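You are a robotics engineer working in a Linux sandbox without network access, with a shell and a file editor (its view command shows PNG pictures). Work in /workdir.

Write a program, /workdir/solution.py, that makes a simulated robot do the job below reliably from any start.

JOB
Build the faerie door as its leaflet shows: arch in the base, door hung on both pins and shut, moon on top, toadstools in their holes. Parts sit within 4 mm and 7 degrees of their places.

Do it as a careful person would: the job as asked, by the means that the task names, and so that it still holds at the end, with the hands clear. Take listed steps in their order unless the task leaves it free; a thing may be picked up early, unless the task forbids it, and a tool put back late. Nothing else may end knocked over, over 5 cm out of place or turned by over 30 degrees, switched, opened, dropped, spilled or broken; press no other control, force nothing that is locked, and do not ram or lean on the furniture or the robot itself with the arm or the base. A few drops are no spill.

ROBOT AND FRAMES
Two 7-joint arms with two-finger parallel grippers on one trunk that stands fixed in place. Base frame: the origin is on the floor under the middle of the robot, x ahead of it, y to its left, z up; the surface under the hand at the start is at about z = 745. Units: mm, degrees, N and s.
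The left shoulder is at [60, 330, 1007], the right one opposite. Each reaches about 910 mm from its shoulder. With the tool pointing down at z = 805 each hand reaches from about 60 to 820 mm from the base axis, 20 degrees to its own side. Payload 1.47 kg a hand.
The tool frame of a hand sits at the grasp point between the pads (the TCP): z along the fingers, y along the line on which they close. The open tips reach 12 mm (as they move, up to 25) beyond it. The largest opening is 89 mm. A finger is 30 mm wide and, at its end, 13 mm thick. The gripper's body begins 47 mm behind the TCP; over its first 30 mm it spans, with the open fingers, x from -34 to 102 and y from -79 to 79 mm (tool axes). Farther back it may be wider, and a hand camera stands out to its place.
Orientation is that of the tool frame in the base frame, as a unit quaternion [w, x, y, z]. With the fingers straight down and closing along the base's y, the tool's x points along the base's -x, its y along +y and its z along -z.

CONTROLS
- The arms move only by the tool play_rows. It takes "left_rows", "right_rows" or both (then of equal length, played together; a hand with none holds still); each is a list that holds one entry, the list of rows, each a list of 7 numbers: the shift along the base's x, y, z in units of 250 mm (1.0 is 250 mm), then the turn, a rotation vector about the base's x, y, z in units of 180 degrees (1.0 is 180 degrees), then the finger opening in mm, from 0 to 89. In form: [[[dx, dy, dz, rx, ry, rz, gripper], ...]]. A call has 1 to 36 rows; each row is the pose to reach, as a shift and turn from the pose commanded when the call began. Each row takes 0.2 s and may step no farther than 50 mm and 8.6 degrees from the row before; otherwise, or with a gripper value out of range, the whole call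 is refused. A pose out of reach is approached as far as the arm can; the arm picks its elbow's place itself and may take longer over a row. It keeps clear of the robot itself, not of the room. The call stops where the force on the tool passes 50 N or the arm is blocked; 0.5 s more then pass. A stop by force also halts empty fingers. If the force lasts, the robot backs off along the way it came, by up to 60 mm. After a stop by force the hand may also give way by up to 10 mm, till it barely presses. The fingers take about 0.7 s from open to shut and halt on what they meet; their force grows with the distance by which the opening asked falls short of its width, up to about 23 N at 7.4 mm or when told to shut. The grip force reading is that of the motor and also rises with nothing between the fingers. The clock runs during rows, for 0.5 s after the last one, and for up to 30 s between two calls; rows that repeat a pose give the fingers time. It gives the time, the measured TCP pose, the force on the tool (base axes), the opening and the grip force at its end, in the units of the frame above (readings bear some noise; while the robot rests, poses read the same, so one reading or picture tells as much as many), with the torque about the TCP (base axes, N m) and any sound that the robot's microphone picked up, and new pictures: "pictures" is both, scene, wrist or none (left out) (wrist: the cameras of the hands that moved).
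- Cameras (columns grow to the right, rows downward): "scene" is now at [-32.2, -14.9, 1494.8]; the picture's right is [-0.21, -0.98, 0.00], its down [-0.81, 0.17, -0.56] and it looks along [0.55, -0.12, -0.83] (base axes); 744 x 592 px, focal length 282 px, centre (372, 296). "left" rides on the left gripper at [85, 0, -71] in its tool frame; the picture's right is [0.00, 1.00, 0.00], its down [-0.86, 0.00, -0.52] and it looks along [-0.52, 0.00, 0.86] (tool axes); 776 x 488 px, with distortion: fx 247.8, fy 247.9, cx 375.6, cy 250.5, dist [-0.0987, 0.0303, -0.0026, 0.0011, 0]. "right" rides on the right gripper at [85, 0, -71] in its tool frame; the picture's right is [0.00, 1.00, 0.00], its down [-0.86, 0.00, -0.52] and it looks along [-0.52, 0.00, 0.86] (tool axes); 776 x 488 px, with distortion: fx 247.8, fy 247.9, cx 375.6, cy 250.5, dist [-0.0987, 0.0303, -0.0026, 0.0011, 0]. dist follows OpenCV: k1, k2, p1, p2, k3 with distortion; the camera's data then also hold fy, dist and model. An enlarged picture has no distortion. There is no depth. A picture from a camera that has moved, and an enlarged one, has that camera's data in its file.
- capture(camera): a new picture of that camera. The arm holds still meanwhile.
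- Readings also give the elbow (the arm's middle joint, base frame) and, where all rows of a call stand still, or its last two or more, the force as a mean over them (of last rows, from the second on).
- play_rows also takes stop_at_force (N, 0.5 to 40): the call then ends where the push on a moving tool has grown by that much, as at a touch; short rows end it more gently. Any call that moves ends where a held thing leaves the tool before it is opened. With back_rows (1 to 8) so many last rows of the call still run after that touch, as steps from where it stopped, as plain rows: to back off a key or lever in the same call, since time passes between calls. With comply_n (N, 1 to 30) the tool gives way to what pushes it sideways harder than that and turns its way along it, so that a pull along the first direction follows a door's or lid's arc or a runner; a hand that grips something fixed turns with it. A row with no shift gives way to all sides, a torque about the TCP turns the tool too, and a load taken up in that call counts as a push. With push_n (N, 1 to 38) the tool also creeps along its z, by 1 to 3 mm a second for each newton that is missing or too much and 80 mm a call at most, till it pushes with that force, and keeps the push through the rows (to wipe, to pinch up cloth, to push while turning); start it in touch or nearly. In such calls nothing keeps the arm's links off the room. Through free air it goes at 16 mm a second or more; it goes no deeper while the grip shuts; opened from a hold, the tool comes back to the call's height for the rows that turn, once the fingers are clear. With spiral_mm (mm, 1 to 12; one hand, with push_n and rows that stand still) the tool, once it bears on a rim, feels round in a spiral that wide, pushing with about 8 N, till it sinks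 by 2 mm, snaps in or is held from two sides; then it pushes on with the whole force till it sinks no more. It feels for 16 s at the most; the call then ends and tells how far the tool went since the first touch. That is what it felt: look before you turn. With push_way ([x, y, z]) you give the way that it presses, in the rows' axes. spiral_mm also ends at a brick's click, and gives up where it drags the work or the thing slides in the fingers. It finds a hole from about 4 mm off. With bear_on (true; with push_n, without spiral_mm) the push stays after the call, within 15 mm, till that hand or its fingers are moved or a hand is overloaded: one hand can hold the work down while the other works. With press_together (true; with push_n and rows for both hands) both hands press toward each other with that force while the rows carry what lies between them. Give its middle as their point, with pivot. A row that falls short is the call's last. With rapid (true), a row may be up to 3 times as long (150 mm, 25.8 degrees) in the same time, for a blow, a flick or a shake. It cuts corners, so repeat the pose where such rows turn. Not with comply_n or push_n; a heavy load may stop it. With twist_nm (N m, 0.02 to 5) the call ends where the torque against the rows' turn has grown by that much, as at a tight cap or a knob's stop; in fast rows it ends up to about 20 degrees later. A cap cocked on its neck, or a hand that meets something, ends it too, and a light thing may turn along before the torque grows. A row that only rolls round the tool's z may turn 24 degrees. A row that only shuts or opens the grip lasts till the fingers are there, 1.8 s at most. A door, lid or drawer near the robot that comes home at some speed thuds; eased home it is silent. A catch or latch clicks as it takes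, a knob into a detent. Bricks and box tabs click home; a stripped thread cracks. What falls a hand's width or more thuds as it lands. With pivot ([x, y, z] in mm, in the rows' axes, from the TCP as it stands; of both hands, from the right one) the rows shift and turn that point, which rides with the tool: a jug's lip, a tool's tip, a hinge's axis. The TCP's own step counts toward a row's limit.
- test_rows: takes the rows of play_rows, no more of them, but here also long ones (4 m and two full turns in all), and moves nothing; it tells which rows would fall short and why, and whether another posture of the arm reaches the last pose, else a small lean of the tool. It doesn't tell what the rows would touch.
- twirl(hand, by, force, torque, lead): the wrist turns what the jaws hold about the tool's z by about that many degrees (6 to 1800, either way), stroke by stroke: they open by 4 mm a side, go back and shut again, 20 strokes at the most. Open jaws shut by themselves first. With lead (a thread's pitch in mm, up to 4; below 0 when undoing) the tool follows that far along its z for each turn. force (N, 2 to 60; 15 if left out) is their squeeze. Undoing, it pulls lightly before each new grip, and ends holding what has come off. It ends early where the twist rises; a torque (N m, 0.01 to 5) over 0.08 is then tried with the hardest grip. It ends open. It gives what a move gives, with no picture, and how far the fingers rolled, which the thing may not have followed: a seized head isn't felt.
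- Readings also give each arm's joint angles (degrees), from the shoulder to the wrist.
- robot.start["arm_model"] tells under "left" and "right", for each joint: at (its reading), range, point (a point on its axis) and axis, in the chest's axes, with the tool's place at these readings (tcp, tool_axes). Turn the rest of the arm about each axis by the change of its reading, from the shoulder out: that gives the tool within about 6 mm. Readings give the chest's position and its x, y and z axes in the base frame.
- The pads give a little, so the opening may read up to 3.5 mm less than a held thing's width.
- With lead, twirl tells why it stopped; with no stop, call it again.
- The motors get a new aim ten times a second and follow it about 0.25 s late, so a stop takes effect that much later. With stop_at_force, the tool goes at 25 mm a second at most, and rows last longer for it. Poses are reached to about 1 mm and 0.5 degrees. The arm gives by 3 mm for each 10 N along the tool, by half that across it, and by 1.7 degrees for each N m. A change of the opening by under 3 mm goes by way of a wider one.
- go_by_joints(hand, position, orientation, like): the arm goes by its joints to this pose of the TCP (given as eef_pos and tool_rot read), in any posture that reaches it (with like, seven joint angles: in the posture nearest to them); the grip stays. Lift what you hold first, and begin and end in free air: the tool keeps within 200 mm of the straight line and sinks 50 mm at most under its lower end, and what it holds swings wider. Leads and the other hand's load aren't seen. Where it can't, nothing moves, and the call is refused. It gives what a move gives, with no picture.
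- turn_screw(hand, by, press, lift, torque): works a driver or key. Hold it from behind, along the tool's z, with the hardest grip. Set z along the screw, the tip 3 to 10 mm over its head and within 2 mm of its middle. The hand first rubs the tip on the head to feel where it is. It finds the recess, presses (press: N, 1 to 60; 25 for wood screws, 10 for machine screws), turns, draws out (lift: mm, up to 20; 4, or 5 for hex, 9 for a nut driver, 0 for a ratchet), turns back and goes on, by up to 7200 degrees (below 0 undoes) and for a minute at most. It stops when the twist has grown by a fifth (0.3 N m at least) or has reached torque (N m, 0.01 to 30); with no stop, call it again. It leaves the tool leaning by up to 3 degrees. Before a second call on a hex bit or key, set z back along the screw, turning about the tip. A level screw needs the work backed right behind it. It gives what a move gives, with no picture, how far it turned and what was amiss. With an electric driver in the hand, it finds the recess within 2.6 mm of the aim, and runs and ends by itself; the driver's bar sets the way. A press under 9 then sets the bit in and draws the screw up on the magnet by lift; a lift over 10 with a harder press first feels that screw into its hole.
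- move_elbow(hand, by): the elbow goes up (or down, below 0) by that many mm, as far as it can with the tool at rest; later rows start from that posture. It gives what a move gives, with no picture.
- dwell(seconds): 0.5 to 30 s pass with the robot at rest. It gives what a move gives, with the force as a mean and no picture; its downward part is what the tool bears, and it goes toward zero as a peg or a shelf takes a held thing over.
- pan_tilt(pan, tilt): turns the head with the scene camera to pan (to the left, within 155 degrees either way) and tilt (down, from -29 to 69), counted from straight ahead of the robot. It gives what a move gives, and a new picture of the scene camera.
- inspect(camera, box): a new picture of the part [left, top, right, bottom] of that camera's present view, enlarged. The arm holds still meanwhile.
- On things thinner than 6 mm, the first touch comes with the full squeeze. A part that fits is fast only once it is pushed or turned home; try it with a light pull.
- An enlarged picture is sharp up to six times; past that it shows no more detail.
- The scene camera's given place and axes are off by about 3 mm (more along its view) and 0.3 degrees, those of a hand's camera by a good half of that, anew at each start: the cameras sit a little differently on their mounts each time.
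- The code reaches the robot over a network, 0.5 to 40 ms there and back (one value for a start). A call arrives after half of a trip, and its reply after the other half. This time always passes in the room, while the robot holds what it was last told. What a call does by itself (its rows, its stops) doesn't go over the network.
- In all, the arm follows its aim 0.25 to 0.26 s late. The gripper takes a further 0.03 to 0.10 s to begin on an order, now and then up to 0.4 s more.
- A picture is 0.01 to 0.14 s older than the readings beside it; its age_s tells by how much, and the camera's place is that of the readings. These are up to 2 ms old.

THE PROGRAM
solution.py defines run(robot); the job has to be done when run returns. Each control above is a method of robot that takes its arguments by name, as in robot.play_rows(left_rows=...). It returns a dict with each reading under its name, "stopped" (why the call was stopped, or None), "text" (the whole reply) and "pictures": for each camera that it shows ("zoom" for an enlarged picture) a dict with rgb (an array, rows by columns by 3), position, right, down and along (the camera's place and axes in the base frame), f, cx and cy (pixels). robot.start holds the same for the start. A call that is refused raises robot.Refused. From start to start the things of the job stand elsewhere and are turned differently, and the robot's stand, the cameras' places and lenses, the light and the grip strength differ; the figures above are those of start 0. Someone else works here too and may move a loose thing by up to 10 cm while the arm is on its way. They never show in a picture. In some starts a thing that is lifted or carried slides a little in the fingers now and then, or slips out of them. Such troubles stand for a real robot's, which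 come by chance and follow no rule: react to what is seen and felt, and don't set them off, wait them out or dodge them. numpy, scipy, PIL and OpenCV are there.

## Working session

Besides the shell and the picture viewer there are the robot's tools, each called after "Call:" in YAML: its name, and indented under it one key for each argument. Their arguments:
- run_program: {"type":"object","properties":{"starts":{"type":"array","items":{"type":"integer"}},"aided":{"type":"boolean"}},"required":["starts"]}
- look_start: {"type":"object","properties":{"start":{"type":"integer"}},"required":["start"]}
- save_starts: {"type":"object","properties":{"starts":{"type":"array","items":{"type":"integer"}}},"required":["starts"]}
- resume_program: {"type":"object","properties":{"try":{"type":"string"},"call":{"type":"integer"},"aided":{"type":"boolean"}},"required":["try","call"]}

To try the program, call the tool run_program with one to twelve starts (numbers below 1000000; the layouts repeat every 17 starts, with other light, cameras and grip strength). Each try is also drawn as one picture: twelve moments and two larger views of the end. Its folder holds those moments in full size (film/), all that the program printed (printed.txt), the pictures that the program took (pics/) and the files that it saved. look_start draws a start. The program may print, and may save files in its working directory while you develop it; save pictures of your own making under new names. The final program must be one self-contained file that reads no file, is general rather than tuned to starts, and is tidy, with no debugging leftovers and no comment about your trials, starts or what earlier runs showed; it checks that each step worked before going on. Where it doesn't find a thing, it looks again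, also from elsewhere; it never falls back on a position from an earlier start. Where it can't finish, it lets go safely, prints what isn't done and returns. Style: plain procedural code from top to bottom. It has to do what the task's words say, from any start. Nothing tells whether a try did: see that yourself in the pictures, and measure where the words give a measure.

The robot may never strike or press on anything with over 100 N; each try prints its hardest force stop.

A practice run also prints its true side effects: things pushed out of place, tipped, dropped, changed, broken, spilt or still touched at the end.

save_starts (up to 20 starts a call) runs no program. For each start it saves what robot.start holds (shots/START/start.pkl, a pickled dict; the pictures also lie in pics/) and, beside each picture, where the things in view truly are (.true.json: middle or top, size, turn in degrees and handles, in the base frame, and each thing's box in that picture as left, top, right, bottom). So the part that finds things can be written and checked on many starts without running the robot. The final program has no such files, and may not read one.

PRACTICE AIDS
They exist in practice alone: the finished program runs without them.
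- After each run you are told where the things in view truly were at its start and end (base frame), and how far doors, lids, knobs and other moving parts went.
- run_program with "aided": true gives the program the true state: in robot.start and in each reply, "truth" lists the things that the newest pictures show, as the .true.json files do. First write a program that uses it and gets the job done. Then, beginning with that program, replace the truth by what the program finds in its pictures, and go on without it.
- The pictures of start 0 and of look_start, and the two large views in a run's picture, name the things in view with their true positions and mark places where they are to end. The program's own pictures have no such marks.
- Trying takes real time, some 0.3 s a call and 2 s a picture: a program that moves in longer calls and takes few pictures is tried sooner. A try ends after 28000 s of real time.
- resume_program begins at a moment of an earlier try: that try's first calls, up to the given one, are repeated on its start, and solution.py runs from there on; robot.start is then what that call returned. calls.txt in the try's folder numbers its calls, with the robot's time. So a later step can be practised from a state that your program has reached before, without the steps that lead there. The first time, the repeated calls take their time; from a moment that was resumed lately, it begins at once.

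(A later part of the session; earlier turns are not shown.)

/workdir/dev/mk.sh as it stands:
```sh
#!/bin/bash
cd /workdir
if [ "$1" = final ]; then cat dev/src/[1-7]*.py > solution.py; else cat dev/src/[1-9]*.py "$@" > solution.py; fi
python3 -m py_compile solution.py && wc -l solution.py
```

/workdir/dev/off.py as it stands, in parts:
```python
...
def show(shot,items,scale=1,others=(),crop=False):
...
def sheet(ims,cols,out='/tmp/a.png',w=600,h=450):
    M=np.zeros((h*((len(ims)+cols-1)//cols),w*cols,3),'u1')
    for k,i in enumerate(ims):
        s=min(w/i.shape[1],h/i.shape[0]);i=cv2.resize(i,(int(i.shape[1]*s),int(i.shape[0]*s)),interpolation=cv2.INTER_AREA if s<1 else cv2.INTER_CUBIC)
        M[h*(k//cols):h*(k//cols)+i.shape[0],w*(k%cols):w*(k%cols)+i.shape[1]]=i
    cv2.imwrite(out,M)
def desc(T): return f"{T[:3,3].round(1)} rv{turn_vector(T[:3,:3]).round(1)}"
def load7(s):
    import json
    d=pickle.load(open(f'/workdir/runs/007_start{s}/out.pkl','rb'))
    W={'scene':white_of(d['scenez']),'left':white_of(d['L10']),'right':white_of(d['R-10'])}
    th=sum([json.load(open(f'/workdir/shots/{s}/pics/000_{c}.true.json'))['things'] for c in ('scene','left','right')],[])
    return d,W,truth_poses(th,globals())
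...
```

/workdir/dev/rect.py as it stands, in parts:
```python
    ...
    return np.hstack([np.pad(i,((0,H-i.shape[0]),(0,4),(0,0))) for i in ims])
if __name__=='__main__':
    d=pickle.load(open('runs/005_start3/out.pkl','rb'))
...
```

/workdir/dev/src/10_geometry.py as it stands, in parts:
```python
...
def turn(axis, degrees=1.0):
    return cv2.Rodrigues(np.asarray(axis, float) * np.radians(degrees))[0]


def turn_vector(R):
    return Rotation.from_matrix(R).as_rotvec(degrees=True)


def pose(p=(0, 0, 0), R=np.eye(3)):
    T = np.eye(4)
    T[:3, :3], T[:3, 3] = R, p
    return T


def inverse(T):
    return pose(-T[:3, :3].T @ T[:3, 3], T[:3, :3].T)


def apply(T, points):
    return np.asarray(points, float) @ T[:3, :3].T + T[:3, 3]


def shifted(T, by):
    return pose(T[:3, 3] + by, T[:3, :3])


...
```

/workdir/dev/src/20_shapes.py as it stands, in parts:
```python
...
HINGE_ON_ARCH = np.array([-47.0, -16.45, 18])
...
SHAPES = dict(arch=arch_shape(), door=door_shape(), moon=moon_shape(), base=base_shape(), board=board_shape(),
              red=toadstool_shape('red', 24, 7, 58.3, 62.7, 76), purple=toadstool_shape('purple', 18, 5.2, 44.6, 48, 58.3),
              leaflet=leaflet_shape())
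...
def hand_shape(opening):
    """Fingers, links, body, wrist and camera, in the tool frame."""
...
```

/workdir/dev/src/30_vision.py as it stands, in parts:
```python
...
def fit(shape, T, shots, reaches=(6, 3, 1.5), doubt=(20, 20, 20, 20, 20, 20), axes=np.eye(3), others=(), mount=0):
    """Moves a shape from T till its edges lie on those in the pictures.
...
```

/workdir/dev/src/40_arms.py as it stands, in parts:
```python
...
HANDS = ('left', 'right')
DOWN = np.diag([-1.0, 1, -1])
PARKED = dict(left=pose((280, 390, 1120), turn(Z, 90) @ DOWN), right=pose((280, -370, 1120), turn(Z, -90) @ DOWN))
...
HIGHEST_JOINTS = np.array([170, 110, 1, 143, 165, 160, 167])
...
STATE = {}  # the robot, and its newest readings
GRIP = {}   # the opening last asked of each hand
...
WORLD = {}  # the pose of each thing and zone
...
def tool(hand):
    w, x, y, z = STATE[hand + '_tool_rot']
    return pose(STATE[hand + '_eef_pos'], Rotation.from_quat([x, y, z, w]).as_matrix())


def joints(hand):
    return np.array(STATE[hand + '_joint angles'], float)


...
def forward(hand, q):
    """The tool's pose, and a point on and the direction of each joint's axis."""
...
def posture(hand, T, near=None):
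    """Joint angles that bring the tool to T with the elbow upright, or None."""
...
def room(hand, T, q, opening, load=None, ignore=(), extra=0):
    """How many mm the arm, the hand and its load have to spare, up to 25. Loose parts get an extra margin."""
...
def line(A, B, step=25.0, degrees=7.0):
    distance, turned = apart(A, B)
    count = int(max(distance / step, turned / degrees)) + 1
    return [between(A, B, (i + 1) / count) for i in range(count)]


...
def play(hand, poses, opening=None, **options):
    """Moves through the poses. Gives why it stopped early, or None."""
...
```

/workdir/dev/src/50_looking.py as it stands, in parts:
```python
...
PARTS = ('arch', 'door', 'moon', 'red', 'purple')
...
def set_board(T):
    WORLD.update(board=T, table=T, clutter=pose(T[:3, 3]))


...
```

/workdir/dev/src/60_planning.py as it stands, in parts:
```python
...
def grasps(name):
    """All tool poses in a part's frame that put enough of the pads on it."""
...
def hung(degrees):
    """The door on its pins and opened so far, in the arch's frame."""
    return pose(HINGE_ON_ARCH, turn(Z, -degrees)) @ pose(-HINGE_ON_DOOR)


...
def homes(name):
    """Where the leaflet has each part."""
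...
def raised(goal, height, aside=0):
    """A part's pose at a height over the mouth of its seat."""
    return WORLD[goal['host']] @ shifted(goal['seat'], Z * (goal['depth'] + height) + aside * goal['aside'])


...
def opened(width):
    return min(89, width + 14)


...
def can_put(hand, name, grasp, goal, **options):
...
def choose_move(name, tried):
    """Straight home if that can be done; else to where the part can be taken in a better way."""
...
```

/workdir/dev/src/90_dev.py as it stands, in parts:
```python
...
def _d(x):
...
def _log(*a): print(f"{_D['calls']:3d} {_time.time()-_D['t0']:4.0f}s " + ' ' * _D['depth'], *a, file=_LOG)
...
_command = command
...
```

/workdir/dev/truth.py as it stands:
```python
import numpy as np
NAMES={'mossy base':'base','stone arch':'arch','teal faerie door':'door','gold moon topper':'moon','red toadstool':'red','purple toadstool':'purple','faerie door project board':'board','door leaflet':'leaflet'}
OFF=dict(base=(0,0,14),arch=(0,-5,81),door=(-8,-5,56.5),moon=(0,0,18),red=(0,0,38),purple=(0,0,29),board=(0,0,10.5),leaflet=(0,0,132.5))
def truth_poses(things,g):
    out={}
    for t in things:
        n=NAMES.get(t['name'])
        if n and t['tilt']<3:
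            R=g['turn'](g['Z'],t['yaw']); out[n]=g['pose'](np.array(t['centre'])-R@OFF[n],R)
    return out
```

```bash
cd /workdir && cat >> dev/off.py <<'E'
def load(run,n):
    d=pickle.load(open(glob.glob(f'/workdir/runs/{run}*')[0]+f'/shots/{n}.pkl','rb'))
    raw=cv2.imdecode(d['jpg'],1)
    d.update(rgb=cv2.GaussianBlur(np.float32(raw),(0,0),0.8)/d['white'],maps={},tools=[T for _,T in d['hands']],hands=[(hand_shape(w),T) for w,T in d['hands']],n=n,raw=raw)
    return d
def fits(run):
    f=open(glob.glob(f'/workdir/runs/{run}*')[0]+'/fits.pkl','rb');out=[]
    while 1:
        try: out.append(pickle.load(f))
        except EOFError: return out
E
cat > /tmp/t.py <<'E'
exec(open('/workdir/dev/off.py').read())
for cam in ('left','right'):
  A=[];b=[]
  for n in range(1,131):
    s=load('009',n)
    if s['cam']!=cam: continue
    T=s['tools'][cam=='right'];C=s['camera']@inverse(s['mount']);L=inverse(T)@C
    if n<32: print(cam,n,L[:3,3].round(2),turn_vector(L[:3,:3]).round(2),'yaw',round(np.degrees(np.arctan2(T[1,0],T[0,0]))))
    A.append(np.c_[T[:3,:3],np.eye(3)]);b.append(C[:3,3]-T[:3,3])
  A=np.vstack(A);b=np.concatenate(b);x=np.linalg.lstsq(A,b,rcond=None)[0];print(x,(A@x-b).std())
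E
python3 /tmp/t.py; tail -1 runs/009_start3/log.txt
```

```text
left 8 [ 85.     0.66 -70.37] [-24.37 -24.41  87.59] yaw 150
left 9 [ 85.63   0.04 -70.65] [-24.4  -24.37  87.66] yaw 60
left 10 [ 85.03  -0.5  -70.48] [-24.39 -24.34  87.6 ] yaw -30
left 11 [ 84.97   0.39 -70.21] [-24.41 -24.4   87.54] yaw 179
left 12 [ 84.68   0.45 -70.05] [-24.39 -24.48  87.64] yaw -150
left 13 [ 85.86  -0.6  -70.23] [-24.5  -24.36  87.68] yaw 30
left 14 [ 85.35   0.66 -70.39] [-24.3  -24.49  87.65] yaw 120
left 16 [ 84.67   0.34 -70.6 ] [-24.33 -24.42  87.59] yaw 180
left 17 [ 84.36  -0.19 -70.17] [-24.36 -24.47  87.55] yaw -90
[ 85.05   0.02 -70.36   0.28   0.51   0.02] 0.16567214527381965
right 4 [ 83.78   0.36 -70.81] [-24.45 -24.45  87.53] yaw 150
right 5 [ 86.03   0.94 -71.3 ] [-24.37 -24.45  87.54] yaw 30
right 6 [ 85.89  -0.9  -70.88] [-24.35 -24.42  87.59] yaw -60
right 7 [ 84.91   1.23 -70.95] [-24.36 -24.35  87.59] yaw 90
right 18 [ 84.7    1.33 -71.2 ] [-24.32 -24.42  87.57] yaw 90
right 19 [ 85.93  -0.72 -70.89] [-24.4  -24.45  87.61] yaw -53
right 20 [ 85.93  -0.72 -70.89] [-24.4  -24.45  87.6 ] yaw -53
right 21 [ 86.01  -0.8  -70.8 ] [-24.33 -24.42  87.62] yaw -53
right 22 [ 86.15  -0.79 -70.98] [-24.43 -24.32  87.63] yaw -54
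right 23 [ 85.88  -0.86 -71.15] [-24.32 -24.33  87.59] yaw -54
right 24 [ 86.21  -0.76 -70.92] [-24.36 -24.4   87.7 ] yaw -54
right 25 [ 86.12  -0.83 -70.41] [-24.38 -24.48  87.62] yaw -54
right 26 [ 85.84  -0.6  -70.95] [-24.41 -24.35  87.72] yaw -54
right 27 [ 86.09  -0.53 -70.82] [-24.37 -24.43  87.64] yaw -53
right 28 [ 85.17  -1.53 -70.98] [-24.39 -24.39  87.55] yaw -90
right 29 [ 86.21   0.34 -71.01] [-24.38 -24.42  87.68] yaw 0
right 30 [ 86.25   0.54 -71.26] [-24.28 -24.37  87.63] yaw 0
right 31 [ 85.11  -1.1  -71.34] [-24.35 -24.33  87.61] yaw -90
[ 85.08   0.02 -70.63   1.24  -0.28   0.28] 0.15343119441610498
683 2308s  mounts {'left': (array([-1.1, -0.7,  3.1]), [-0.21, 0.27, 0.23]), 'right': (array([ 0.5, -1.5,  1.6]), [0.06, 0.15, 0.01]), 'scene': (array([ 2. , 25.5, -1.1]), [1.54, -0.21, -0.03])}
```

```bash
cd /workdir && awk '$1>=146 && $1<=186' runs/009_start3/log.txt | grep -v 'camera lag' | cut -c1-200 | sed 's/ z([-0-9.,]*)//; s/q \[.*\]//' | awk '!/play r 2 /' ; cat > /tmp/t.py <<'E'
exec(open('/workdir/dev/off.py').read())
F=fits('009')
for name,T,ns,W in F:
    if name=='door' and 33<ns[0]<62:
        D=inverse(W['arch'])@T
        print(ns,(apply(D,np.array([-47.1,-4.1,0])+np.outer((22,72),Z))-HINGE_ON_ARCH-np.outer((22,72),Z)).round(1).tolist(),desc(D))
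        if ns[0]==39: Td,Ta=T,W['arch']
W=load('009',20)['world']
for n in range(19,28):
    s=load('009',n);held=[(SHAPES['arch'],s['tools'][1]@s['held']['right'][1])]
    T,m,_=fit(SHAPES['base'],W['base'],[s],(3,1.5,1),(3,3,.01,.01,.01,1),others=held);print(n,desc(T),round(m,2),s['tools'][1][:3,3])
ims=[show(load('009',n),[],1) for n in (38,39,40,58)]
sheet(ims,2,w=776,h=488)
E
python3 /tmp/t.py
```

```text
146  454s    play r 8 <383.3,97.4,881.7 yaw90.2> e [ 0.6 -0.6  0.3] 0.0 F [-0.2  0.5  0. ] w 6.1   
146  454s   put right goal(arch<-27.0,-59.3,18.0 yaw-70.0>) 
147  469s    play r 34 <560.7,-138.0,926.1 yaw-123.7> e [ 0.5  0.8 -0.6] 0.3 F [-0.5 -0.2 -0.4] w 6.1   
148  471s    measure arch [#33] <480.3,-162.7,766.9 yaw126.5> sure 0.75 moved [0.5 0.2] ERR[ 0.6  0.2 -0.2] tilt0.2/0 yaw-0.5
148  471s    line_up right goal(arch<-27.0,-59.3,18.0 yaw-70.0>) 4 
149  473s     hold door #34 shift [-0.8 -1.6 -0.4] turn [ 0.3 -0.4 -0.4] [0.58, 0.44, 0.31, 0.58, 0.5, 0.33, 0.34, 0.34, 0.28] ERR[ 1.4 -0.5 -0.7] tilt0.5/0 yaw-0.1
150  478s     play r 6 <559.4,-136.9,907.7 yaw-123.9> e [-0.3 -0.3  0.8] 0.1 F [ 0.1  0.5 -0.8] w 6.1  5 
154  484s     hold door #35 shift [ 0.1 -0.1  0.4] turn [-0.   0.2  0.3] [0.48, 0.4, 0.36, 0.5, 0.4, 0.35, 0.29, 0.48, 0.26] ERR[ 2.1 -0.  -1.7] tilt0.4/0 yaw0.1
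158  491s    lower right goal(arch<-27.0,-59.3,18.0 yaw-70.0>) 
158  491s     line_up right goal(arch<-27.0,-59.3,18.0 yaw-70.0>) 4 
159  493s      hold door #36 shift [-0.3 -0.1  0.7] turn [-0.   0.1  0.2] [0.54, 0.42, 0.38, 0.56, 0.43, 0.37, 0.35, 0.56, 0.28] ERR[ 1.5  0.4 -1.9] tilt0.5/0 yaw-0.5
160  498s      play r 7 <542.6,-149.3,909.0 yaw-123.4> e [ 0.1 -1.1 -0.2] 0.3 F [ 0.2  1.1 -0.8] w 6.1  5 
164  504s      hold door #37 shift [13.7 -0.2  3.1] turn [0.1 8.8 0.4] [0.52, 0.52, 0.56, 0.55, 0.53, 0.59, 0.55, 0.54, 0.61] ERR[-0.5 -3.7 -4.3] tilt9.1/0 yaw-1.1
165  507s      play r 5 <541.0,-151.7,920.6 yaw-123.0> e [-1.  -0.5 -0.1] 0.1 F [ 0.2 -0.1 -0.3] w 6.1  5 
169  515s      play r 4 <541.0,-151.8,912.6 yaw-123.0> e [-0.3 -0.2 -0.7] 0.1 F [-0.1 -0.6 -0.3] w 6.1  5 
173  521s      hold door #38 shift [ 0.5 -0.4 -0.9] turn [0.  0.3 0.1] [0.63, 0.61, 0.61, 0.64, 0.61, 0.57, 0.38, 0.4, 0.38] ERR[-0.9 -4.  -4. ] tilt0.0/9 yaw-0.9
178  535s     play r 17 <540.7,-151.5,889.8 yaw-122.9> e [ 0.3 -0.4  6.6] 0.2 F [-0.3  0.1  1.4] w 6.1  3 stopped in row 14 (right hand): the force 
179  539s     play r 7 <541.0,-151.9,890.3 yaw-122.7> e [0.8 0.8 4.8] 0.2 F [1.  1.2 6.1] w 6.1  7 
183  548s    lower -> True
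183  548s    let_go right 
184  550s     play r 6 <541.6,-151.2,895.1 yaw-122.7> e [-0.7  0.1 -2.3] 0.5 F [-0.5  1.2 -0.7] w 19.8   
185  553s     play r 8 <537.5,-157.5,944.5 yaw-122.7> e [-0.6 -0.4 -0.5] 0.2 F [-0.2 -0.8  0.1] w 19.8   
185  553s   locate door 
186  557s    play r 15 <545.2,-180.8,974.9 yaw-90.0> e [0.6 0.4 0.6] 0.4 F [ 0.1 -0.8  0. ] w 89.0   
[34] [[-1.5, -22.2, 36.8], [-1.6, -21.7, 36.8]] [-28.2 -81.6  55.3] rv[ -0.5  -0.4 -69.6]
[35] [[-0.3, -19.5, 19.3], [-0.0, -19.6, 19.3]] [-27.7 -78.9  37.2] rv[ -0.    0.3 -70.4]
[36] [[0.4, -20.7, 19.1], [0.7, -20.8, 19.1]] [-26.8 -80.   36.9] rv[ -0.1   0.4 -70. ]
[37] [[-3.3, 9.4, 24.0], [-0.6, 2.1, 23.4]] [-32.1 -46.3  34.9] rv[  5.4   7.9 -70.4]
[38] [[-0.2, 0.3, 19.7], [-0.2, 0.4, 19.7]] [-27.5 -59.2  37.8] rv[ -0.1  -0.1 -70.4]
[39, 40] [[2.3, -10.7, 0.1], [0.0, -7.7, -0.0]] [-23.  -70.8  21.6] rv[ -1.4  -4.3 -68.8]
[58, 59] [[0.8, -10.6, -0.2], [0.4, -7.3, -0.4]] [-25.7 -71.1  20.8] rv[ -2.9  -2.7 -69.6]
[60] [[0.6, -10.9, -0.2], [0.2, -7.6, -0.4]] [-25.9 -71.3  20.8] rv[ -3.   -2.7 -69.4]
[61, 62] [[-1.4, -10.4, -0.2], [0.1, -7.5, -0.3]] [-28.9 -70.7  19.6] rv[ -3.9  -0.4 -69.6]
19 [ 505.7 -143.8  753. ] rv[ -0.3  -0.  126.4] 0.91 [ 477.3 -161.6  942.6]
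20 [ 505.6 -143.8  753. ] rv[ -0.3  -0.  126.4] 0.94 [ 477.3 -161.6  942.6]
21 [ 505.7 -143.7  753. ] rv[ -0.3  -0.  126.4] 0.92 [ 477.4 -160.6  930.2]
22 [ 505.7 -143.9  753. ] rv[ -0.3  -0.  126.4] 0.93 [ 477.2 -160.3  930.2]
23 [ 505.7 -143.9  753. ] rv[ -0.3  -0.  126.4] 0.94 [ 476.9 -160.   923.5]
24 [ 505.8 -143.9  753. ] rv[ -0.3  -0.  126.4] 0.92 [ 478.4 -160.5  923.2]
25 [ 506. -144.  753.] rv[ -0.3  -0.  126.4] 0.91 [ 477.  -160.   923.6]
26 [ 505.5 -143.7  753. ] rv[ -0.3  -0.  126.4] 0.95 [ 475.7 -159.7  924.3]
27 [ 505.7 -143.9  753. ] rv[ -0.3  -0.  126.4] 0.94 [ 477.4 -160.   924.5]
```

View /tmp/a.png

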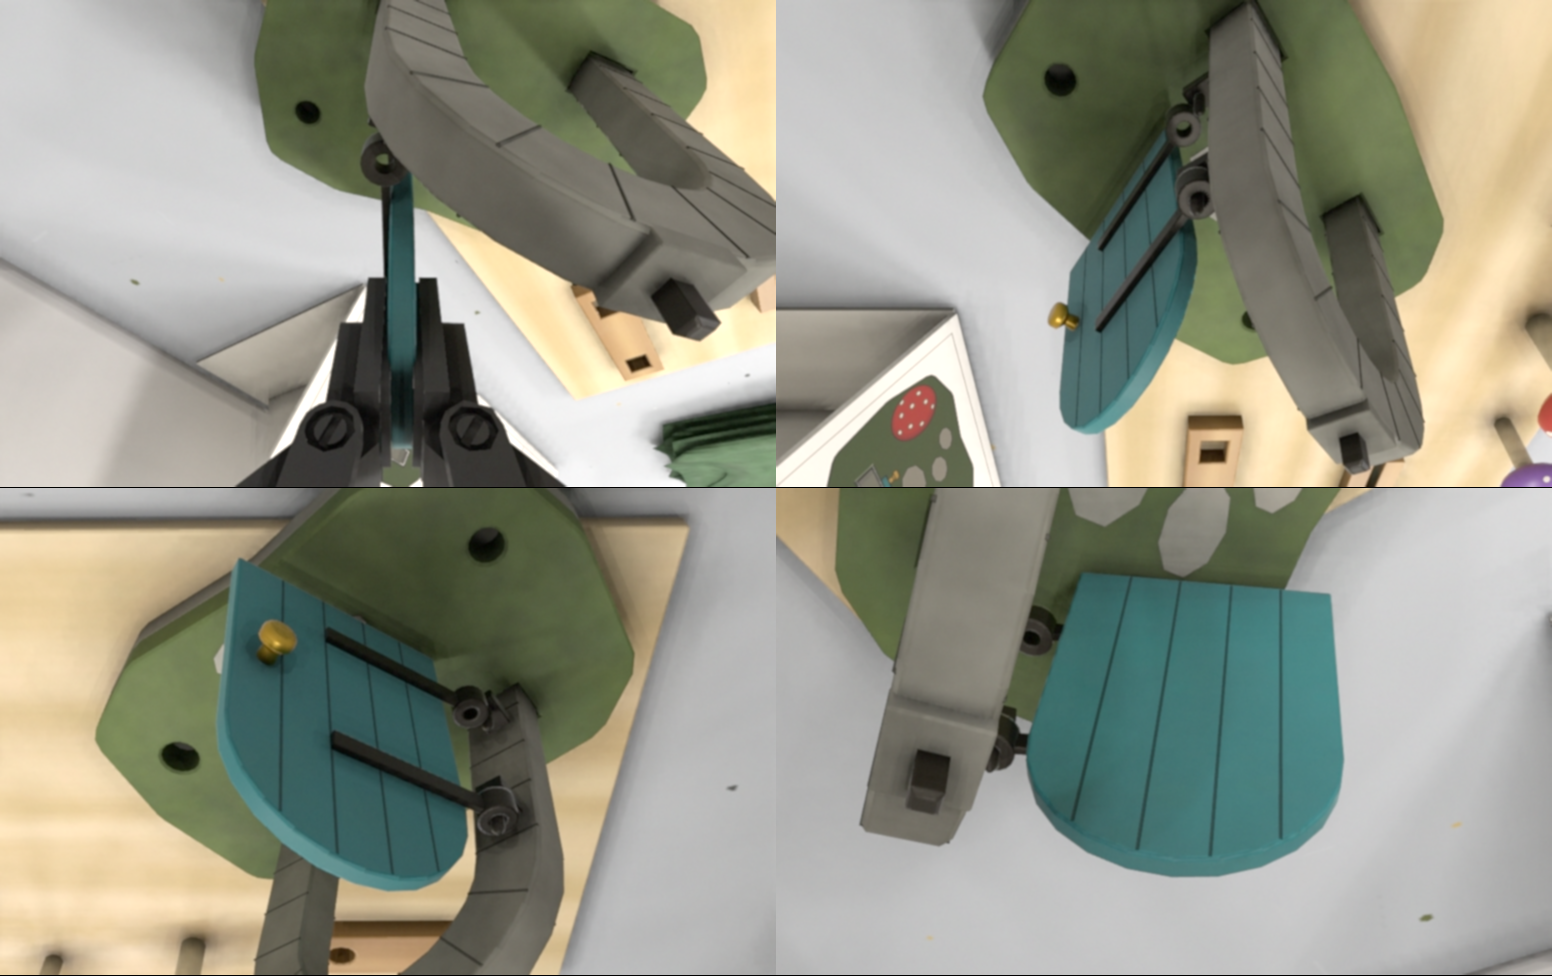

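```bash
cd /workdir && sed -n 70,78p runs/009_start3/calls.txt | cut -c1-200; cat > dev/exp1.py <<'E'

def run(robot):
    STATE.update(robot.start, robot=robot); GRIP.update(left=89.0, right=0.0)
    def go(rows, **k):
        a = tool('right'); r = _command('play_rows', right_rows=[[[*(np.array(x[:3])/250).tolist(), *(np.array(x[3:])/180).tolist(), 0] for x in rows]], **k); b = tool('right')
        e = np.r_[b[:3,3]-a[:3,3], turn_vector(b[:3,:3]@a[:3,:3].T)] - rows[-1]
        return e, r
    np.set_printoptions(precision=2)
    go([[0,0,10,0,0,0],[0,0,20,0,0,0],[0,0,20,0,0,0]])
    for label, f in dict(zero=lambda i: [[0]*6], tiny=lambda i: [[0.02*(-1)**i,0,0,0,0,0]], small=lambda i: [[0.3*(-1)**i,0,0,0,0,0]], one=lambda i: [[0,0,1*(-1)**i,0,0,0]], 
                         five=lambda i: [[0,0,5*(-1)**i,0,0,0]], fivehold=lambda i: [[0,0,5*(-1)**i,0,0,0]]*4, rot=lambda i: [[0,0,0,0,0,.2*(-1)**i]]).items():
        E = np.array([go(f(i))[0] for i in range(8)])
        _log(label, 'sd', E.std(axis=0), 'cum sd', E.cumsum(axis=0).std(axis=0)); _log(E[:, :3].T if label != 'rot' else E[:, 3:].T)
    for i in range(6):
        e, r = go([[0]*6]*2, push_n=3, push_way=[0,0,-(-1)**i]); _log('push', e, r['text'][:200].replace('\n', '|'))
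E
dev/mk.sh dev/exp1.py
```

```text
70 194.2 s play_rows
71 194.2 s inspect
72 195.5 s play_rows
73 196.5 s play_rows
74 197.4 s play_rows
75 198.3 s play_rows
76 198.3 s inspect
77 199.9 s play_rows
78 200.8 s play_rows
1623 solution.py
```

Call:
resume_program:
  try: "runs/009_start3"
  call: 75
  aided: true

```text
start 3: the program ran to its end; ended at 248 s after 63 calls; force stops 0; side effects: door arch is still touched; picture: runs/010_start3/film.png
truly, at the start (base frame, mm): mossy base middle [504.0, -144.0, 768.0], turned 127.0 degrees; stone arch middle [486.0, 98.0, 835.0], turned -90.0 degrees; teal faerie door middle [378.0, 105.0, 810.0], turned -90.0 degrees; gold moon topper middle [235.0, -71.0, 763.0], turned 49.0 degrees; red toadstool middle [326.0, -48.0, 792.0], turned 18.0 degrees; purple toadstool middle [311.0, 36.0, 783.0], turned 171.0 degrees; purple t-shirt middle [431.0, -538.0, 783.0]; laundry tray middle [427.0, -530.0, 772.0], turned -90.0 degrees; faerie door project board middle [424.0, -32.0, 755.0], turned -90.0 degrees
truly, at the end (base frame, mm): mossy base middle [504.0, -144.0, 768.0], turned 127.0 degrees; stone arch middle [484.0, -158.0, 893.0], turned 126.0 degrees; teal faerie door middle [378.0, 105.0, 810.0], turned -90.0 degrees; gold moon topper middle [235.0, -71.0, 763.0], turned 49.0 degrees; red toadstool middle [326.0, -48.0, 792.0], turned 18.0 degrees; purple toadstool middle [311.0, 36.0, 783.0], turned 171.0 degrees; faerie door project board middle [424.0, -32.0, 755.0], turned -90.0 degrees; folded green t-shirt middle [407.0, 405.0, 776.0], turned -89.0 degrees; folded green t-shirt middle [417.0, 410.0, 755.0], turned -91.0 degrees; purple t-shirt middle [431.0, -538.0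, 783.0]; laundry tray middle [427.0, -530.0, 772.0], turned -90.0 degrees; sign letter a middle [287.0, 597.0, 751.0], turned -70.0 degrees; door leaflet middle [737.0, 160.0, 878.0], turned -90.0 degrees; half moon middle [372.0, 603.0, 751.0], turned -65.0 degrees
```

```bash
cd /workdir && cut -c1-330 runs/010_start3/log.txt
```

```text
  0  300s  zero sd [0.07 0.03 0.1  0.   0.   0.  ] cum sd [0.05 0.   0.   0.   0.   0.  ]
  0  300s  [[-0.1  0.   0.1  0.   0.  -0.1  0.   0.1]
 [ 0.1  0.   0.   0.   0.   0.   0.   0. ]
 [-0.3  0.   0.   0.   0.   0.   0.   0. ]]
  0  313s  tiny sd [0.1 0.  0.  0.  0.  0. ] cum sd [0.06 0.   0.   0.   0.   0.  ]
  0  313s  [[-0.12  0.12 -0.12  0.12 -0.12  0.12 -0.02  0.02]
 [ 0.    0.    0.    0.    0.    0.    0.    0.  ]
 [ 0.    0.    0.    0.    0.    0.    0.    0.  ]]
  0  324s  small sd [0.33 0.   0.   0.   0.   0.  ] cum sd [0.17 0.   0.   0.   0.   0.  ]
  0  324s  [[-0.4  0.4 -0.3  0.2 -0.3  0.4 -0.3  0.3]
 [ 0.   0.   0.   0.   0.   0.   0.   0. ]
 [ 0.   0.   0.   0.   0.   0.   0.   0. ]]
  0  337s  one sd [0.15 0.13 0.59 0.   0.   0.  ] cum sd [0.12 0.11 0.32 0.   0.   0.  ]
  0  337s  [[-0.1  0.2  0.   0.2 -0.1 -0.2  0.2 -0.1]
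 [ 0.   0.   0.   0.2  0.   0.  -0.3  0.1]
 [-0.4  0.6 -0.6 -0.1  0.8 -0.7  0.7 -0.5]]
  0  350s  five sd [0.39 0.22 0.4  0.11 0.04 0.05] cum sd [0.22 0.12 0.36 0.07 0.02 0.03]
  0  350s  [[-0.2  0.2 -0.1  0.5 -0.6  0.6 -0.4  0. ]
 [-0.2  0.2 -0.2  0.2 -0.2  0.3 -0.3  0. ]
 [ 0.2 -0.4 -0.4  0.7  0.1  0.2 -0.3  0.6]]
  0  373s  fivehold sd [0.43 0.5  0.45 0.   0.   0.  ] cum sd [0.23 0.51 0.36 0.   0.   0.  ]
  0  373s  [[-0.4  0.5 -0.5  0.3  0.   0.3 -0.7  0.4]
 [ 0.  -0.1  0.1 -0.3  0.8 -0.4  1.1 -0.2]
 [ 0.3 -0.7  0.1 -0.6  0.4 -0.4  0.6  0. ]]
  0  385s  rot sd [0.05 0.   0.05 0.   0.   0.2 ] cum sd [0.03 0.   0.03 0.   0.   0.1 ]
  0  385s  [[ 0.   0.   0.   0.   0.   0.   0.   0. ]
 [ 0.   0.   0.   0.   0.   0.   0.   0. ]
 [-0.2  0.2 -0.2  0.2 -0.2  0.2 -0.2  0.2]]
  0  388s  push [-0.1 -0.4 -3.4  0.   0.   0. ] clock: 243.7|left_eef_pos: [279.9, 390.0, 1119.8]|left_tool_rot: [-0.001, -0.706, 0.708, 0.0]|left_wrist_force: [0.5, -0.3, -0.2]|left_mean force: [-0.15, 0.08, 0.19]|left_moment: [0.0, 0.03, -0.02]|l
  0  390s  push [-0.2 -0.2  3.1  0.   0.   0. ] clock: 244.6|left_eef_pos: [279.9, 390.0, 1119.8]|left_tool_rot: [-0.001, -0.706, 0.708, 0.0]|left_wrist_force: [0.6, 0.2, 0.6]|left_mean force: [0.22, 0.23, -0.42]|left_moment: [0.02, -0.03, 0.02]|le
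  0  392s  push [ 0.3  -0.2  -2.2  -0.05 -0.1   0.  ] clock: 245.5|left_eef_pos: [279.9, 390.0, 1119.8]|left_tool_rot: [-0.001, -0.706, 0.708, 0.0]|left_wrist_force: [0.7, 0.0, -0.2]|left_mean force: [0.16, 0.0, -0.04]|left_moment: [-0.03, -0.01, 0.01]|l
  0  395s  push [-0.3   0.    1.8   0.05  0.1  -0.  ] clock: 246.4|left_eef_pos: [279.9, 390.0, 1119.8]|left_tool_rot: [-0.001, -0.706, 0.708, 0.0]|left_wrist_force: [-0.3, -0.3, 0.4]|left_mean force: [0.23, 0.15, -0.05]|left_moment: [0.03, -0.01, 0.03]|
  0  397s  push [ 0.3  0.2 -1.9  0.   0.   0. ] clock: 247.3|left_eef_pos: [279.8, 390.0, 1119.8]|left_tool_rot: [-0.001, -0.706, 0.708, 0.0]|left_wrist_force: [0.0, -0.1, 0.4]|left_mean force: [0.3, 0.2, -0.27]|left_moment: [-0.02, 0.01, 0.0]|left
  0  399s  push [-0.2  0.   2.3  0.   0.   0. ] clock: 248.2|left_eef_pos: [279.9, 390.0, 1119.8]|left_tool_rot: [-0.001, -0.706, 0.708, 0.0]|left_wrist_force: [0.2, 0.6, 0.3]|left_mean force: [0.07, 0.24, 0.03]|left_moment: [0.01, 0.02, 0.02]|left
```

```bash
cd /workdir && cat > dev/exp1.py <<'E'

def run(robot):
    STATE.update(robot.start, robot=robot); GRIP.update(left=89.0, right=0.0)
    np.set_printoptions(precision=2)
    T0 = shifted(tool('right'), -6*Z); T0[:2,3] = 477.9, -161.2
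    for off, n in (((0,0),5), ((1.5,0),5), ((0,-1.5),8), ((-2,2),3), ((3,1),8)):
        play('right', line(tool('right'), shifted(T0, (*off,0)), 4)+[shifted(T0, (*off,0))])
        t = STATE['clock']
        r = _command('play_rows', right_rows=[[[0]*7]*2], push_n=n, spiral_mm=4)
        _log('spiral', off, n, 'dt', STATE['clock']-t, _d(tool('right')), STATE['right_wrist_force'], r['stopped'], [l for l in r['text'].split('\n') if not l.startswith(('left_','right_','chest','head'))], [k for k in r if not k.startswith(('left_','right_'))])
        a = tool('right')
        play('right', line(a, shifted(a, Z*(T0[2,3]-a[2,3])), 3))
E
dev/mk.sh dev/exp1.py
```

```text
1620 solution.py
```

Call:
resume_program:
  try: "runs/009_start3"
  call: 75
  aided: true

```text
start 3: the program ran to its end; ended at 254 s after 15 calls; force stops 0; side effects: door arch is still touched; picture: runs/011_start3/film.png
truly, at the start (base frame, mm): mossy base middle [504.0, -144.0, 768.0], turned 127.0 degrees; stone arch middle [486.0, 98.0, 835.0], turned -90.0 degrees; teal faerie door middle [378.0, 105.0, 810.0], turned -90.0 degrees; gold moon topper middle [235.0, -71.0, 763.0], turned 49.0 degrees; red toadstool middle [326.0, -48.0, 792.0], turned 18.0 degrees; purple toadstool middle [311.0, 36.0, 783.0], turned 171.0 degrees; purple t-shirt middle [431.0, -538.0, 783.0]; laundry tray middle [427.0, -530.0, 772.0], turned -90.0 degrees; faerie door project board middle [424.0, -32.0, 755.0], turned -90.0 degrees
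truly, at the end (base frame, mm): mossy base middle [504.0, -144.0, 768.0], turned 127.0 degrees; stone arch middle [488.0, -159.0, 864.0], turned 127.0 degrees; teal faerie door middle [378.0, 105.0, 810.0], turned -90.0 degrees; gold moon topper middle [235.0, -71.0, 763.0], turned 49.0 degrees; red toadstool middle [326.0, -48.0, 792.0], turned 18.0 degrees; purple toadstool middle [311.0, 36.0, 783.0], turned 171.0 degrees; faerie door project board middle [424.0, -32.0, 755.0], turned -90.0 degrees; folded green t-shirt middle [407.0, 405.0, 776.0], turned -89.0 degrees; folded green t-shirt middle [417.0, 410.0, 755.0], turned -91.0 degrees; purple t-shirt middle [431.0, -538.0, 783.0]; laundry tray middle [427.0, -530.0, 772.0], turned -90.0 degrees; door leaflet middle [737.0, 160.0, 878.0], turned -90.0 degrees; sign letter a middle [287.0, 597.0, 751.0], turned -70.0 degrees; half moon middle [372.0, 603.0, 751.0], turned -65.0 degrees
```

```bash
cd /workdir && cut -c1-700 runs/011_start3/log.txt
```

```text
  1    3s  play r 3 <477.9,-161.2,924.2 yaw-53.8 z(0.021,-0.013,-1.00)> e [ 0.5 -0.1  0. ] 0.0 F [-0.2  0.2 -0.7] w 15.8 q [  1  -1  21 126  -1  55  77]  
  1   28s  spiral (0, 0) 5 dt 8.0 <476.9,-162.0,905.7 yaw-53.6 z(0.011,-0.010,-1.00)> [0.3, 1.2, -0.1] stopped in row 2 (right hand): it sank and bears again, or is held from two sides; the commanded pose is now the measured one ['clock: 205.7', "right joints allow a turn about the tool's z of: [90.0, -250.0]", 'the right tool went since the first touch: [-2.4, -0.8, -15.2]', 'stopped in row 2 (right hand): it sank and bears again, or is held from two sides; the commanded pose is now the measured one'] ['stopped', 'text', 'clock', "right joints allow a turn about the tool's z of", 'the right tool went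 since the first touch', 'chest position', 'chest axes', 'head pan, tilt', 'stopped in row 2
  2   34s  play r 7 <476.9,-162.0,924.2 yaw-53.6 z(0.011,-0.010,-1.00)> e [ 0.1 -0.2 -0.1] 0.1 F [-0.3 -0.3 -1.7] w 15.8 q [  1  -1  21 126   0  55  76]  
  3   37s  play r 2 <479.4,-161.2,924.2 yaw-53.8 z(0.021,-0.013,-1.00)> e [-0.6  0.2 -0.3] 0.4 F [-0.8 -0.4 -1.1] w 15.8 q [  1  -1  21 126   0  54  76]  
  3   57s  spiral (1.5, 0) 5 dt 7.900000000000006 <478.1,-161.3,905.6 yaw-53.2 z(0.010,-0.016,-1.00)> [-0.4, 0.5, -0.4] stopped in row 2 (right hand): it sank and bears again, or is held from two sides; the commanded pose is now the measured one ['clock: 216.5', "right joints allow a turn about the tool's z of: [90.0, -250.0]", 'the right tool went since the first touch: [-1.9, -0.5, -15.0]', 'stopped in row 2 (right hand): it sank and bears again, or is held from two sides; the commanded pose is now the measured one'] ['stopped', 'text', 'clock', "right joints allow a turn about the tool's z of", 'the right tool went since the first touch', 'chest position', 'chest axes', 'head pan, tilt', 
  4   62s  play r 7 <478.1,-161.3,924.2 yaw-53.2 z(0.010,-0.016,-1.00)> e [-0.1 -0.4  0. ] 0.0 F [ 0.5  0.1 -1.3] w 15.8 q [  1  -1  21 125  -1  55  76]  
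  5   64s  play r 2 <477.9,-162.7,924.2 yaw-53.8 z(0.021,-0.013,-1.00)> e [ 0.4 -0.1  0.2] 0.1 F [ 0.   0.  -1.6] w 15.8 q [  1  -2  21 126  -1  55  76]  
  5   75s  spiral (0, -1.5) 8 dt 3.6999999999999886 <478.7,-160.9,905.6 yaw-53.5 z(0.012,-0.015,-1.00)> [-0.6, 0.3, -0.4] stopped in row 2 (right hand): it sank and bears again, or is held from two sides; the commanded pose is now the measured one ['clock: 223.1', "right joints allow a turn about the tool's z of: [90.0, -250.0]", 'the right tool went since the first touch: [0.4, 0.5, -13.8]', 'stopped in row 2 (right hand): it sank and bears again, or is held from two sides; the commanded pose is now the measured one'] ['stopped', 'text', 'clock', "right joints allow a turn about the tool's z of", 'the right tool went since the first touch', 'chest position', 'chest axes', 'head pan, tilt', 
  6   80s  play r 7 <478.7,-160.9,924.2 yaw-53.5 z(0.012,-0.015,-1.00)> e [ 0.8 -0.2 -0.7] 0.2 F [-0.5 -0.5 -1.1] w 15.8 q [  2  -1  21 125  -1  55  76]  
  7   83s  play r 3 <475.9,-159.2,924.2 yaw-53.8 z(0.021,-0.013,-1.00)> e [-0.7  0.3  0.7] 0.2 F [ 0.1  0.5 -1.6] w 15.8 q [  2  -2  21 126  -1  55  77]  
  7   99s  spiral (-2, 2) 3 dt 6.300000000000011 <477.9,-161.2,905.5 yaw-53.6 z(0.018,-0.013,-1.00)> [0.3, 0.1, 0.0] stopped in row 2 (right hand): it sank and bears again, or is held from two sides; the commanded pose is now the measured one ['clock: 232.4', "right joints allow a turn about the tool's z of: [90.0, -250.0]", 'the right tool went since the first touch: [1.9, -2.4, -15.0]', 'stopped in row 2 (right hand): it sank and bears again, or is held from two sides; the commanded pose is now the measured one'] ['stopped', 'text', 'clock', "right joints allow a turn about the tool's z of", 'the right tool went since the first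 touch', 'chest position', 'chest axes', 'head pan, tilt', 'sto
  8  103s  play r 7 <477.9,-161.2,924.2 yaw-53.6 z(0.018,-0.013,-1.00)> e [ 0.1  0.  -0.2] 0.1 F [-0.5 -0.1 -0.5] w 15.8 q [  2  -1  21 126  -1  55  76]  
  9  105s  play r 2 <480.9,-160.2,924.2 yaw-53.8 z(0.021,-0.013,-1.00)> e [-0.2  0.5  0.7] 0.4 F [-0.2 -0.8 -1.9] w 15.8 q [  2  -1  21 126  -1  54  77]  
  9  153s  spiral (3, 1) 8 dt 17.30000000000001 <482.9,-160.7,919.5 yaw-53.8 z(0.030,-0.011,-1.00)> [-0.6, 1.0, 6.3] None ['clock: 252.5', "right joints allow a turn about the tool's z of: [90.0, -250.0]", 'the right tool went since the first touch: [0.6, -0.7, -0.9]'] ['stopped', 'text', 'clock', "right joints allow a turn about the tool's z of", 'the right tool went since the first touch', 'chest position', 'chest axes', 'head pan, tilt', 'truth', 'pictures']
 10  157s  play r 2 <482.9,-160.7,924.2 yaw-53.8 z(0.030,-0.011,-1.00)> e [-1.  -0.6 -3.4] 0.7 F [ 0.  -1.2 -1.5] w 15.8 q [  2   0  20 126  -1  54  76]  
```

```bash
cd /workdir && cat > dev/plantest.py <<'E'
"""offline planner test: python3 dev/plantest.py layouts..."""
import sys,glob,pickle,json,time
sys.path.insert(0,'/workdir/dev')
exec(''.join(open(f).read() for f in sorted(glob.glob('/workdir/dev/src/[1-7]*.py'))))
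from truth import *
np.set_printoptions(suppress=True,precision=1,linewidth=170)
def setup(s):
    st=pickle.load(open(f'/workdir/shots/{s}/start.pkl','rb'));STATE.update(st)
    th=sum([json.load(open(f'/workdir/shots/{s}/pics/000_{c}.true.json'))['things'] for c in ('scene','left','right')],[])
    WORLD.clear();WORLD.update(truth_poses(th,globals()));set_board(WORLD['board']);WORLD['walls']=pose()
    for h in HANDS:
        T=PARKED[h];x,y,z,w=Rotation.from_matrix(T[:3,:3]).as_quat()
        STATE[h+'_eef_pos']=T[:3,3];STATE[h+'_tool_rot']=[w,x,y,z];STATE[h+'_joint angles']=posture(h,T)
def why(hand,T,opening,load=None,ignore=()):
    q=posture(hand,T)
    if q is None: return 'no posture'
    return q.round(),{n:round(room(hand,T,q,opening,load,ignore=[m for m in WORLD if m!=n]),1) for n in ['none']+list(WORLD) if n not in ignore and room(hand,T,q,opening,load,ignore=[m for m in WORLD if m!=n])<10}
if __name__=='__main__':
  for s in map(int,sys.argv[1:]):
    setup(s);out=[]
    for n in PARTS:
        if n not in WORLD: out.append(n+' ?');continue
        t=time.time();p=choose_move(n,[])
        out.append(f"{n}:{p and (p[0][0],p[1]['kind'],round(p[1]['cost']),p[2]['host'])} {time.time()-t:.0f}s".replace("'",'').replace(' ',''))
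        g=p[2] if p and p[2]['host']!='board' else homes(n)[0]
        WORLD[n]=raised(g,-g['depth']) if n!='door' else WORLD['arch']@hung(0)
    print(s,*out,flush=True)
E
cat > /tmp/t.py <<'E'
__name__='x'
exec(open('/workdir/dev/plantest.py').read())
for s in (0,7):
    setup(s);WORLD['arch']=raised(homes('arch')[0],-16)
    print(s,'base',WORLD['base'][:3,3],np.degrees(np.arctan2(WORLD['base'][1,0],WORLD['base'][0,0])),'board',WORLD['board'][:3,3],'leaflet',WORLD.get('leaflet',pose())[:3,3])
    for n in ('door','red'):
      for g in homes(n)[::3][:3]:
        for gr in [g for g in grasps(n) if g['kind'][:2]==(0,0)][:1]+[g for g in grasps(n) if g['kind']==(0,0,180)][:1]:
            for h in HANDS:
                T=raised(g,-g['depth'])@gr['T']
                print(n,h[0],gr['kind'],T[:3,3],why(h,T,opened(gr['width']),None,(n,)),can_put(h,n,gr,g))
E
python3 /tmp/t.py 2>&1 | sed 's/np.float64//g; s/array//g' | cut -c1-200
```

```text
0 base [ 449. -344.  754.] -12.0 board [ 420.  -131.   744.5] leaflet [715.   87.  745.5]
door l (0, 0, 0) [ 432.  -358.7  888.4] no posture False
door r (0, 0, 0) [ 432.  -358.7  888.4] no posture False
door l (0, 0, 180) [ 432.  -358.7  888.4] no posture False
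door r (0, 0, 180) [ 432.  -358.7  888.4] no posture False
door l (0, 0, 0) [ 408.7 -366.2  888.4] no posture False
door r (0, 0, 0) [ 408.7 -366.2  888.4] no posture False
door l (0, 0, 180) [ 408.7 -366.2  888.4] no posture False
door r (0, 0, 180) [ 408.7 -366.2  888.4] no posture False
door l (0, 0, 0) [ 384.8 -361.1  888.4] no posture False
door r (0, 0, 0) [ 384.8 -361.1  888.4] no posture False
door l (0, 0, 180) [ 384.8 -361.1  888.4] no posture False
door r (0, 0, 180) [ 384.8 -361.1  888.4] no posture False
red l (0, 0, 0) [ 510.1 -383.6  835.3] no posture False
red r (0, 0, 0) [ 510.1 -383.6  835.3] (([ -7.,   8.,   0., 131.,  -0.,  41., -85.]), {}) True
red l (0, 0, 180) [ 510.1 -383.6  835.3] no posture False
red r (0, 0, 180) [ 510.1 -383.6  835.3] (([ -7.,   8.,   0., 131.,  -0.,  41.,  95.]), {}) True
red l (0, 0, 0) [ 510.1 -383.6  835.3] no posture False
red r (0, 0, 0) [ 510.1 -383.6  835.3] (([  -7.,    8.,    0.,  131.,   -0.,   41., -145.]), {'arch': (-10.8)}) False
red l (0, 0, 180) [ 510.1 -383.6  835.3] no posture False
red r (0, 0, 180) [ 510.1 -383.6  835.3] (([ -7.,   8.,   0., 131.,  -0.,  41.,  35.]), {'arch': (2.3)}) True
red l (0, 0, 0) [ 510.1 -383.6  835.3] no posture False
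red r (0, 0, 0) [ 510.1 -383.6  835.3] (([ -7.,   8.,   0., 131.,  -0.,  41., 155.]), {'arch': (-9.6)}) False
red l (0, 0, 180) [ 510.1 -383.6  835.3] no posture False
red r (0, 0, 180) [ 510.1 -383.6  835.3] (([ -7.,   8.,   0., 131.,  -0.,  41., -25.]), {'arch': (-9.6)}) False
7 base [614. -78. 754.] 91.0 board [517.   10.  744.5] leaflet [0. 0. 0.]
door l (0, 0, 0) [632.1 -91.3 888.4] (([  36.,   63.,    0.,   33.,   -0.,   84., -103.]), {'arch': (4.6)}) False
door r (0, 0, 0) [632.1 -91.3 888.4] (([ 23.,  33.,   0.,  84.,   0.,  63., 162.]), {'arch': (4.6)}) True
door l (0, 0, 180) [632.1 -91.3 888.4] (([36., 63.,  0., 33., -0., 84., 77.]), {'arch': (4.6)}) False
door r (0, 0, 180) [632.1 -91.3 888.4] (([ 23.,  33.,   0.,  84.,   0.,  63., -18.]), {'arch': (4.6)}) True
door l (0, 0, 0) [ 644.7 -112.3  888.4] no posture False
door r (0, 0, 0) [ 644.7 -112.3  888.4] no posture False
door l (0, 0, 180) [ 644.7 -112.3  888.4] no posture False
door r (0, 0, 180) [ 644.7 -112.3  888.4] (([20., 34.,  0., 83.,  0., 63.,  9.]), {}) True
door l (0, 0, 0) [ 645.1 -136.7  888.4] no posture False
door r (0, 0, 0) [ 645.1 -136.7  888.4] (([  18.,   32.,    0.,   86.,    0.,   62., -143.]), {}) True
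door l (0, 0, 180) [ 645.1 -136.7  888.4] no posture False
door r (0, 0, 180) [ 645.1 -136.7  888.4] (([18., 32.,  0., 86.,  0., 62., 37.]), {}) True
red l (0, 0, 0) [638.8  -9.6 835.3] (([  30.,   48.,    0.,   68.,   -0.,   64., -149.]), {}) True
red r (0, 0, 0) [638.8  -9.6 835.3] (([  29.,   46.,    0.,   72.,    0.,   62., -152.]), {}) True
red l (0, 0, 180) [638.8  -9.6 835.3] (([30., 48.,  0., 68., -0., 64., 31.]), {}) True
red r (0, 0, 180) [638.8  -9.6 835.3] (([29., 46.,  0., 72.,  0., 62., 28.]), {}) True
red l (0, 0, 0) [638.8  -9.6 835.3] (([ 30.,  48.,   0.,  68.,  -0.,  64., -89.]), {'arch': (-10.8)}) False
red r (0, 0, 0) [638.8  -9.6 835.3] (([ 29.,  46.,   0.,  72.,   0.,  62., 148.]), {'arch': (-10.8)}) False
red l (0, 0, 180) [638.8  -9.6 835.3] (([30., 48.,  0., 68., -0., 64., 91.]), {'arch': (2.3)}) True
red r (0, 0, 180) [638.8  -9.6 835.3] (([ 29.,  46.,   0.,  72.,   0.,  62., -32.]), {'arch': (2.3)}) True
red l (0, 0, 0) [638.8  -9.6 835.3] (([ 30.,  48.,   0.,  68.,  -0.,  64., -29.]), {'arch': (-9.6)}) False
red r (0, 0, 0) [638.8  -9.6 835.3] (([29., 46.,  0., 72.,  0., 62., 88.]), {'arch': (-9.6)}) False
red l (0, 0, 180) [638.8  -9.6 835.3] (([ 30.,  48.,   0.,  68.,  -0.,  64., 151.]), {'arch': (-9.6)}) False
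red r (0, 0, 180) [638.8  -9.6 835.3] (([ 29.,  46.,   0.,  72.,   0.,  62., -92.]), {'arch': (-9.6)}) False
```

```bash
cd /workdir && cat > /tmp/t.py <<'E'
__name__='x'
exec(open('/workdir/dev/plantest.py').read())
setup(0)
m=STATE['arm_model']['right'];print(m['range'],m['at']);print(forward('right',np.zeros(7)))
HIGHEST_JOINTS[3]=170
for x in (432,400,380,350,300):
  for z in (800,888,950):
    T=pose((x,-358,z),DOWN@turn(Z,90));print(x,z,posture('right',T))
E
python3 /tmp/t.py; awk '/ play /{match($0,/q \[[^]]*\]/);print $1,$4,substr($0,RSTART,RLENGTH)}' runs/009_start3/log.txt | tr -d '[]' | awk '{if($6>45||$6<-45||$7>140)print}' | awk 'NR%12==1' | head -20
```

```text
[[-175.0, 175.0], [-116.0, 118.0], [-175.0, 175.0], [-3.0, 181.0], [-175.0, 175.0], [-95.0, 178.0], [-175.0, 175.0]] [-63.52, -37.68, 25.87, 122.33, 15.48, 92.38, 138.14]
(array([[  -1. ,    0. ,    0. ,  -41.1],
       [  -0. ,   -1. ,    0. , -329.9],
       [   0. ,    0. ,    1. , 1889.2],
       [   0. ,    0. ,    0. ,    1. ]]), array([[  59.9, -329.8, 1006.9],
       [  59.9, -329.8, 1006.9],
       [  59.9, -329.8, 1299.9],
       [ 112.5, -329.8, 1299.9],
       [  34.9, -329.7, 1642.4],
       [  34.9, -329.7, 1642.4],
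       [ -41.1, -329.8, 1739.4]]), array([[ 0.,  0.,  1.],
       [-0.,  1.,  0.],
       [ 0., -0.,  1.],
       [-0.,  1., -0.],
       [-0.,  0.,  1.],
       [-0.,  1., -0.],
       [ 0.,  0.,  1.]]))
432 800 [ -4.3   0.2   0.  148.7  -0.   31.2 -94.3]
432 888 [ -4.3 -12.1   0.  143.9  -0.   48.2 -94.3]
432 950 [ -4.3 -17.5   0.  137.7  -0.   59.8 -94.3]
400 800 None
400 888 [ -4.7 -18.8   0.  149.8  -0.   48.9 -94.7]
400 950 [ -4.7 -24.1   0.  143.3  -0.   60.9 -94.7]
380 800 None
380 888 None
380 950 [ -5.  -28.5   0.  146.5  -0.   61.9 -95. ]
350 800 None
350 888 None
350 950 None
300 800 None
300 888 None
300 950 None
1 r q   76  -28  -64  119  -26   76 -159
209 l q -56 -27 107 126  34  51 -31
225 l q -66 -40 118 109  39  57 -25
239 l q -66 -40 118 109  40  56 -26
253 l q -66 -41 118 108  39  59 -25
266 l q -65 -40 117 109  39  57 -26
280 l q -65 -40 117 109  40  57 -26
293 l q -65 -41 117 108  40  57 -26
307 l q -65 -40 117 109  40  57 -26
319 l q -62 -38 113 108  37  60 -25
417 l q -37 -47  99 131  59  57 -16
433 l q -56 -46 103 131  60  53 -37
446 l q -52 -43  96 130  53  58 -33
471 l q -60 -59  79  91  58  99  85
516 l q -59 -54 103 107  57  70  25
532 l q -60 -55 104 106  56  69  25
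546 l q -61 -56 106 106  57  68  25
```

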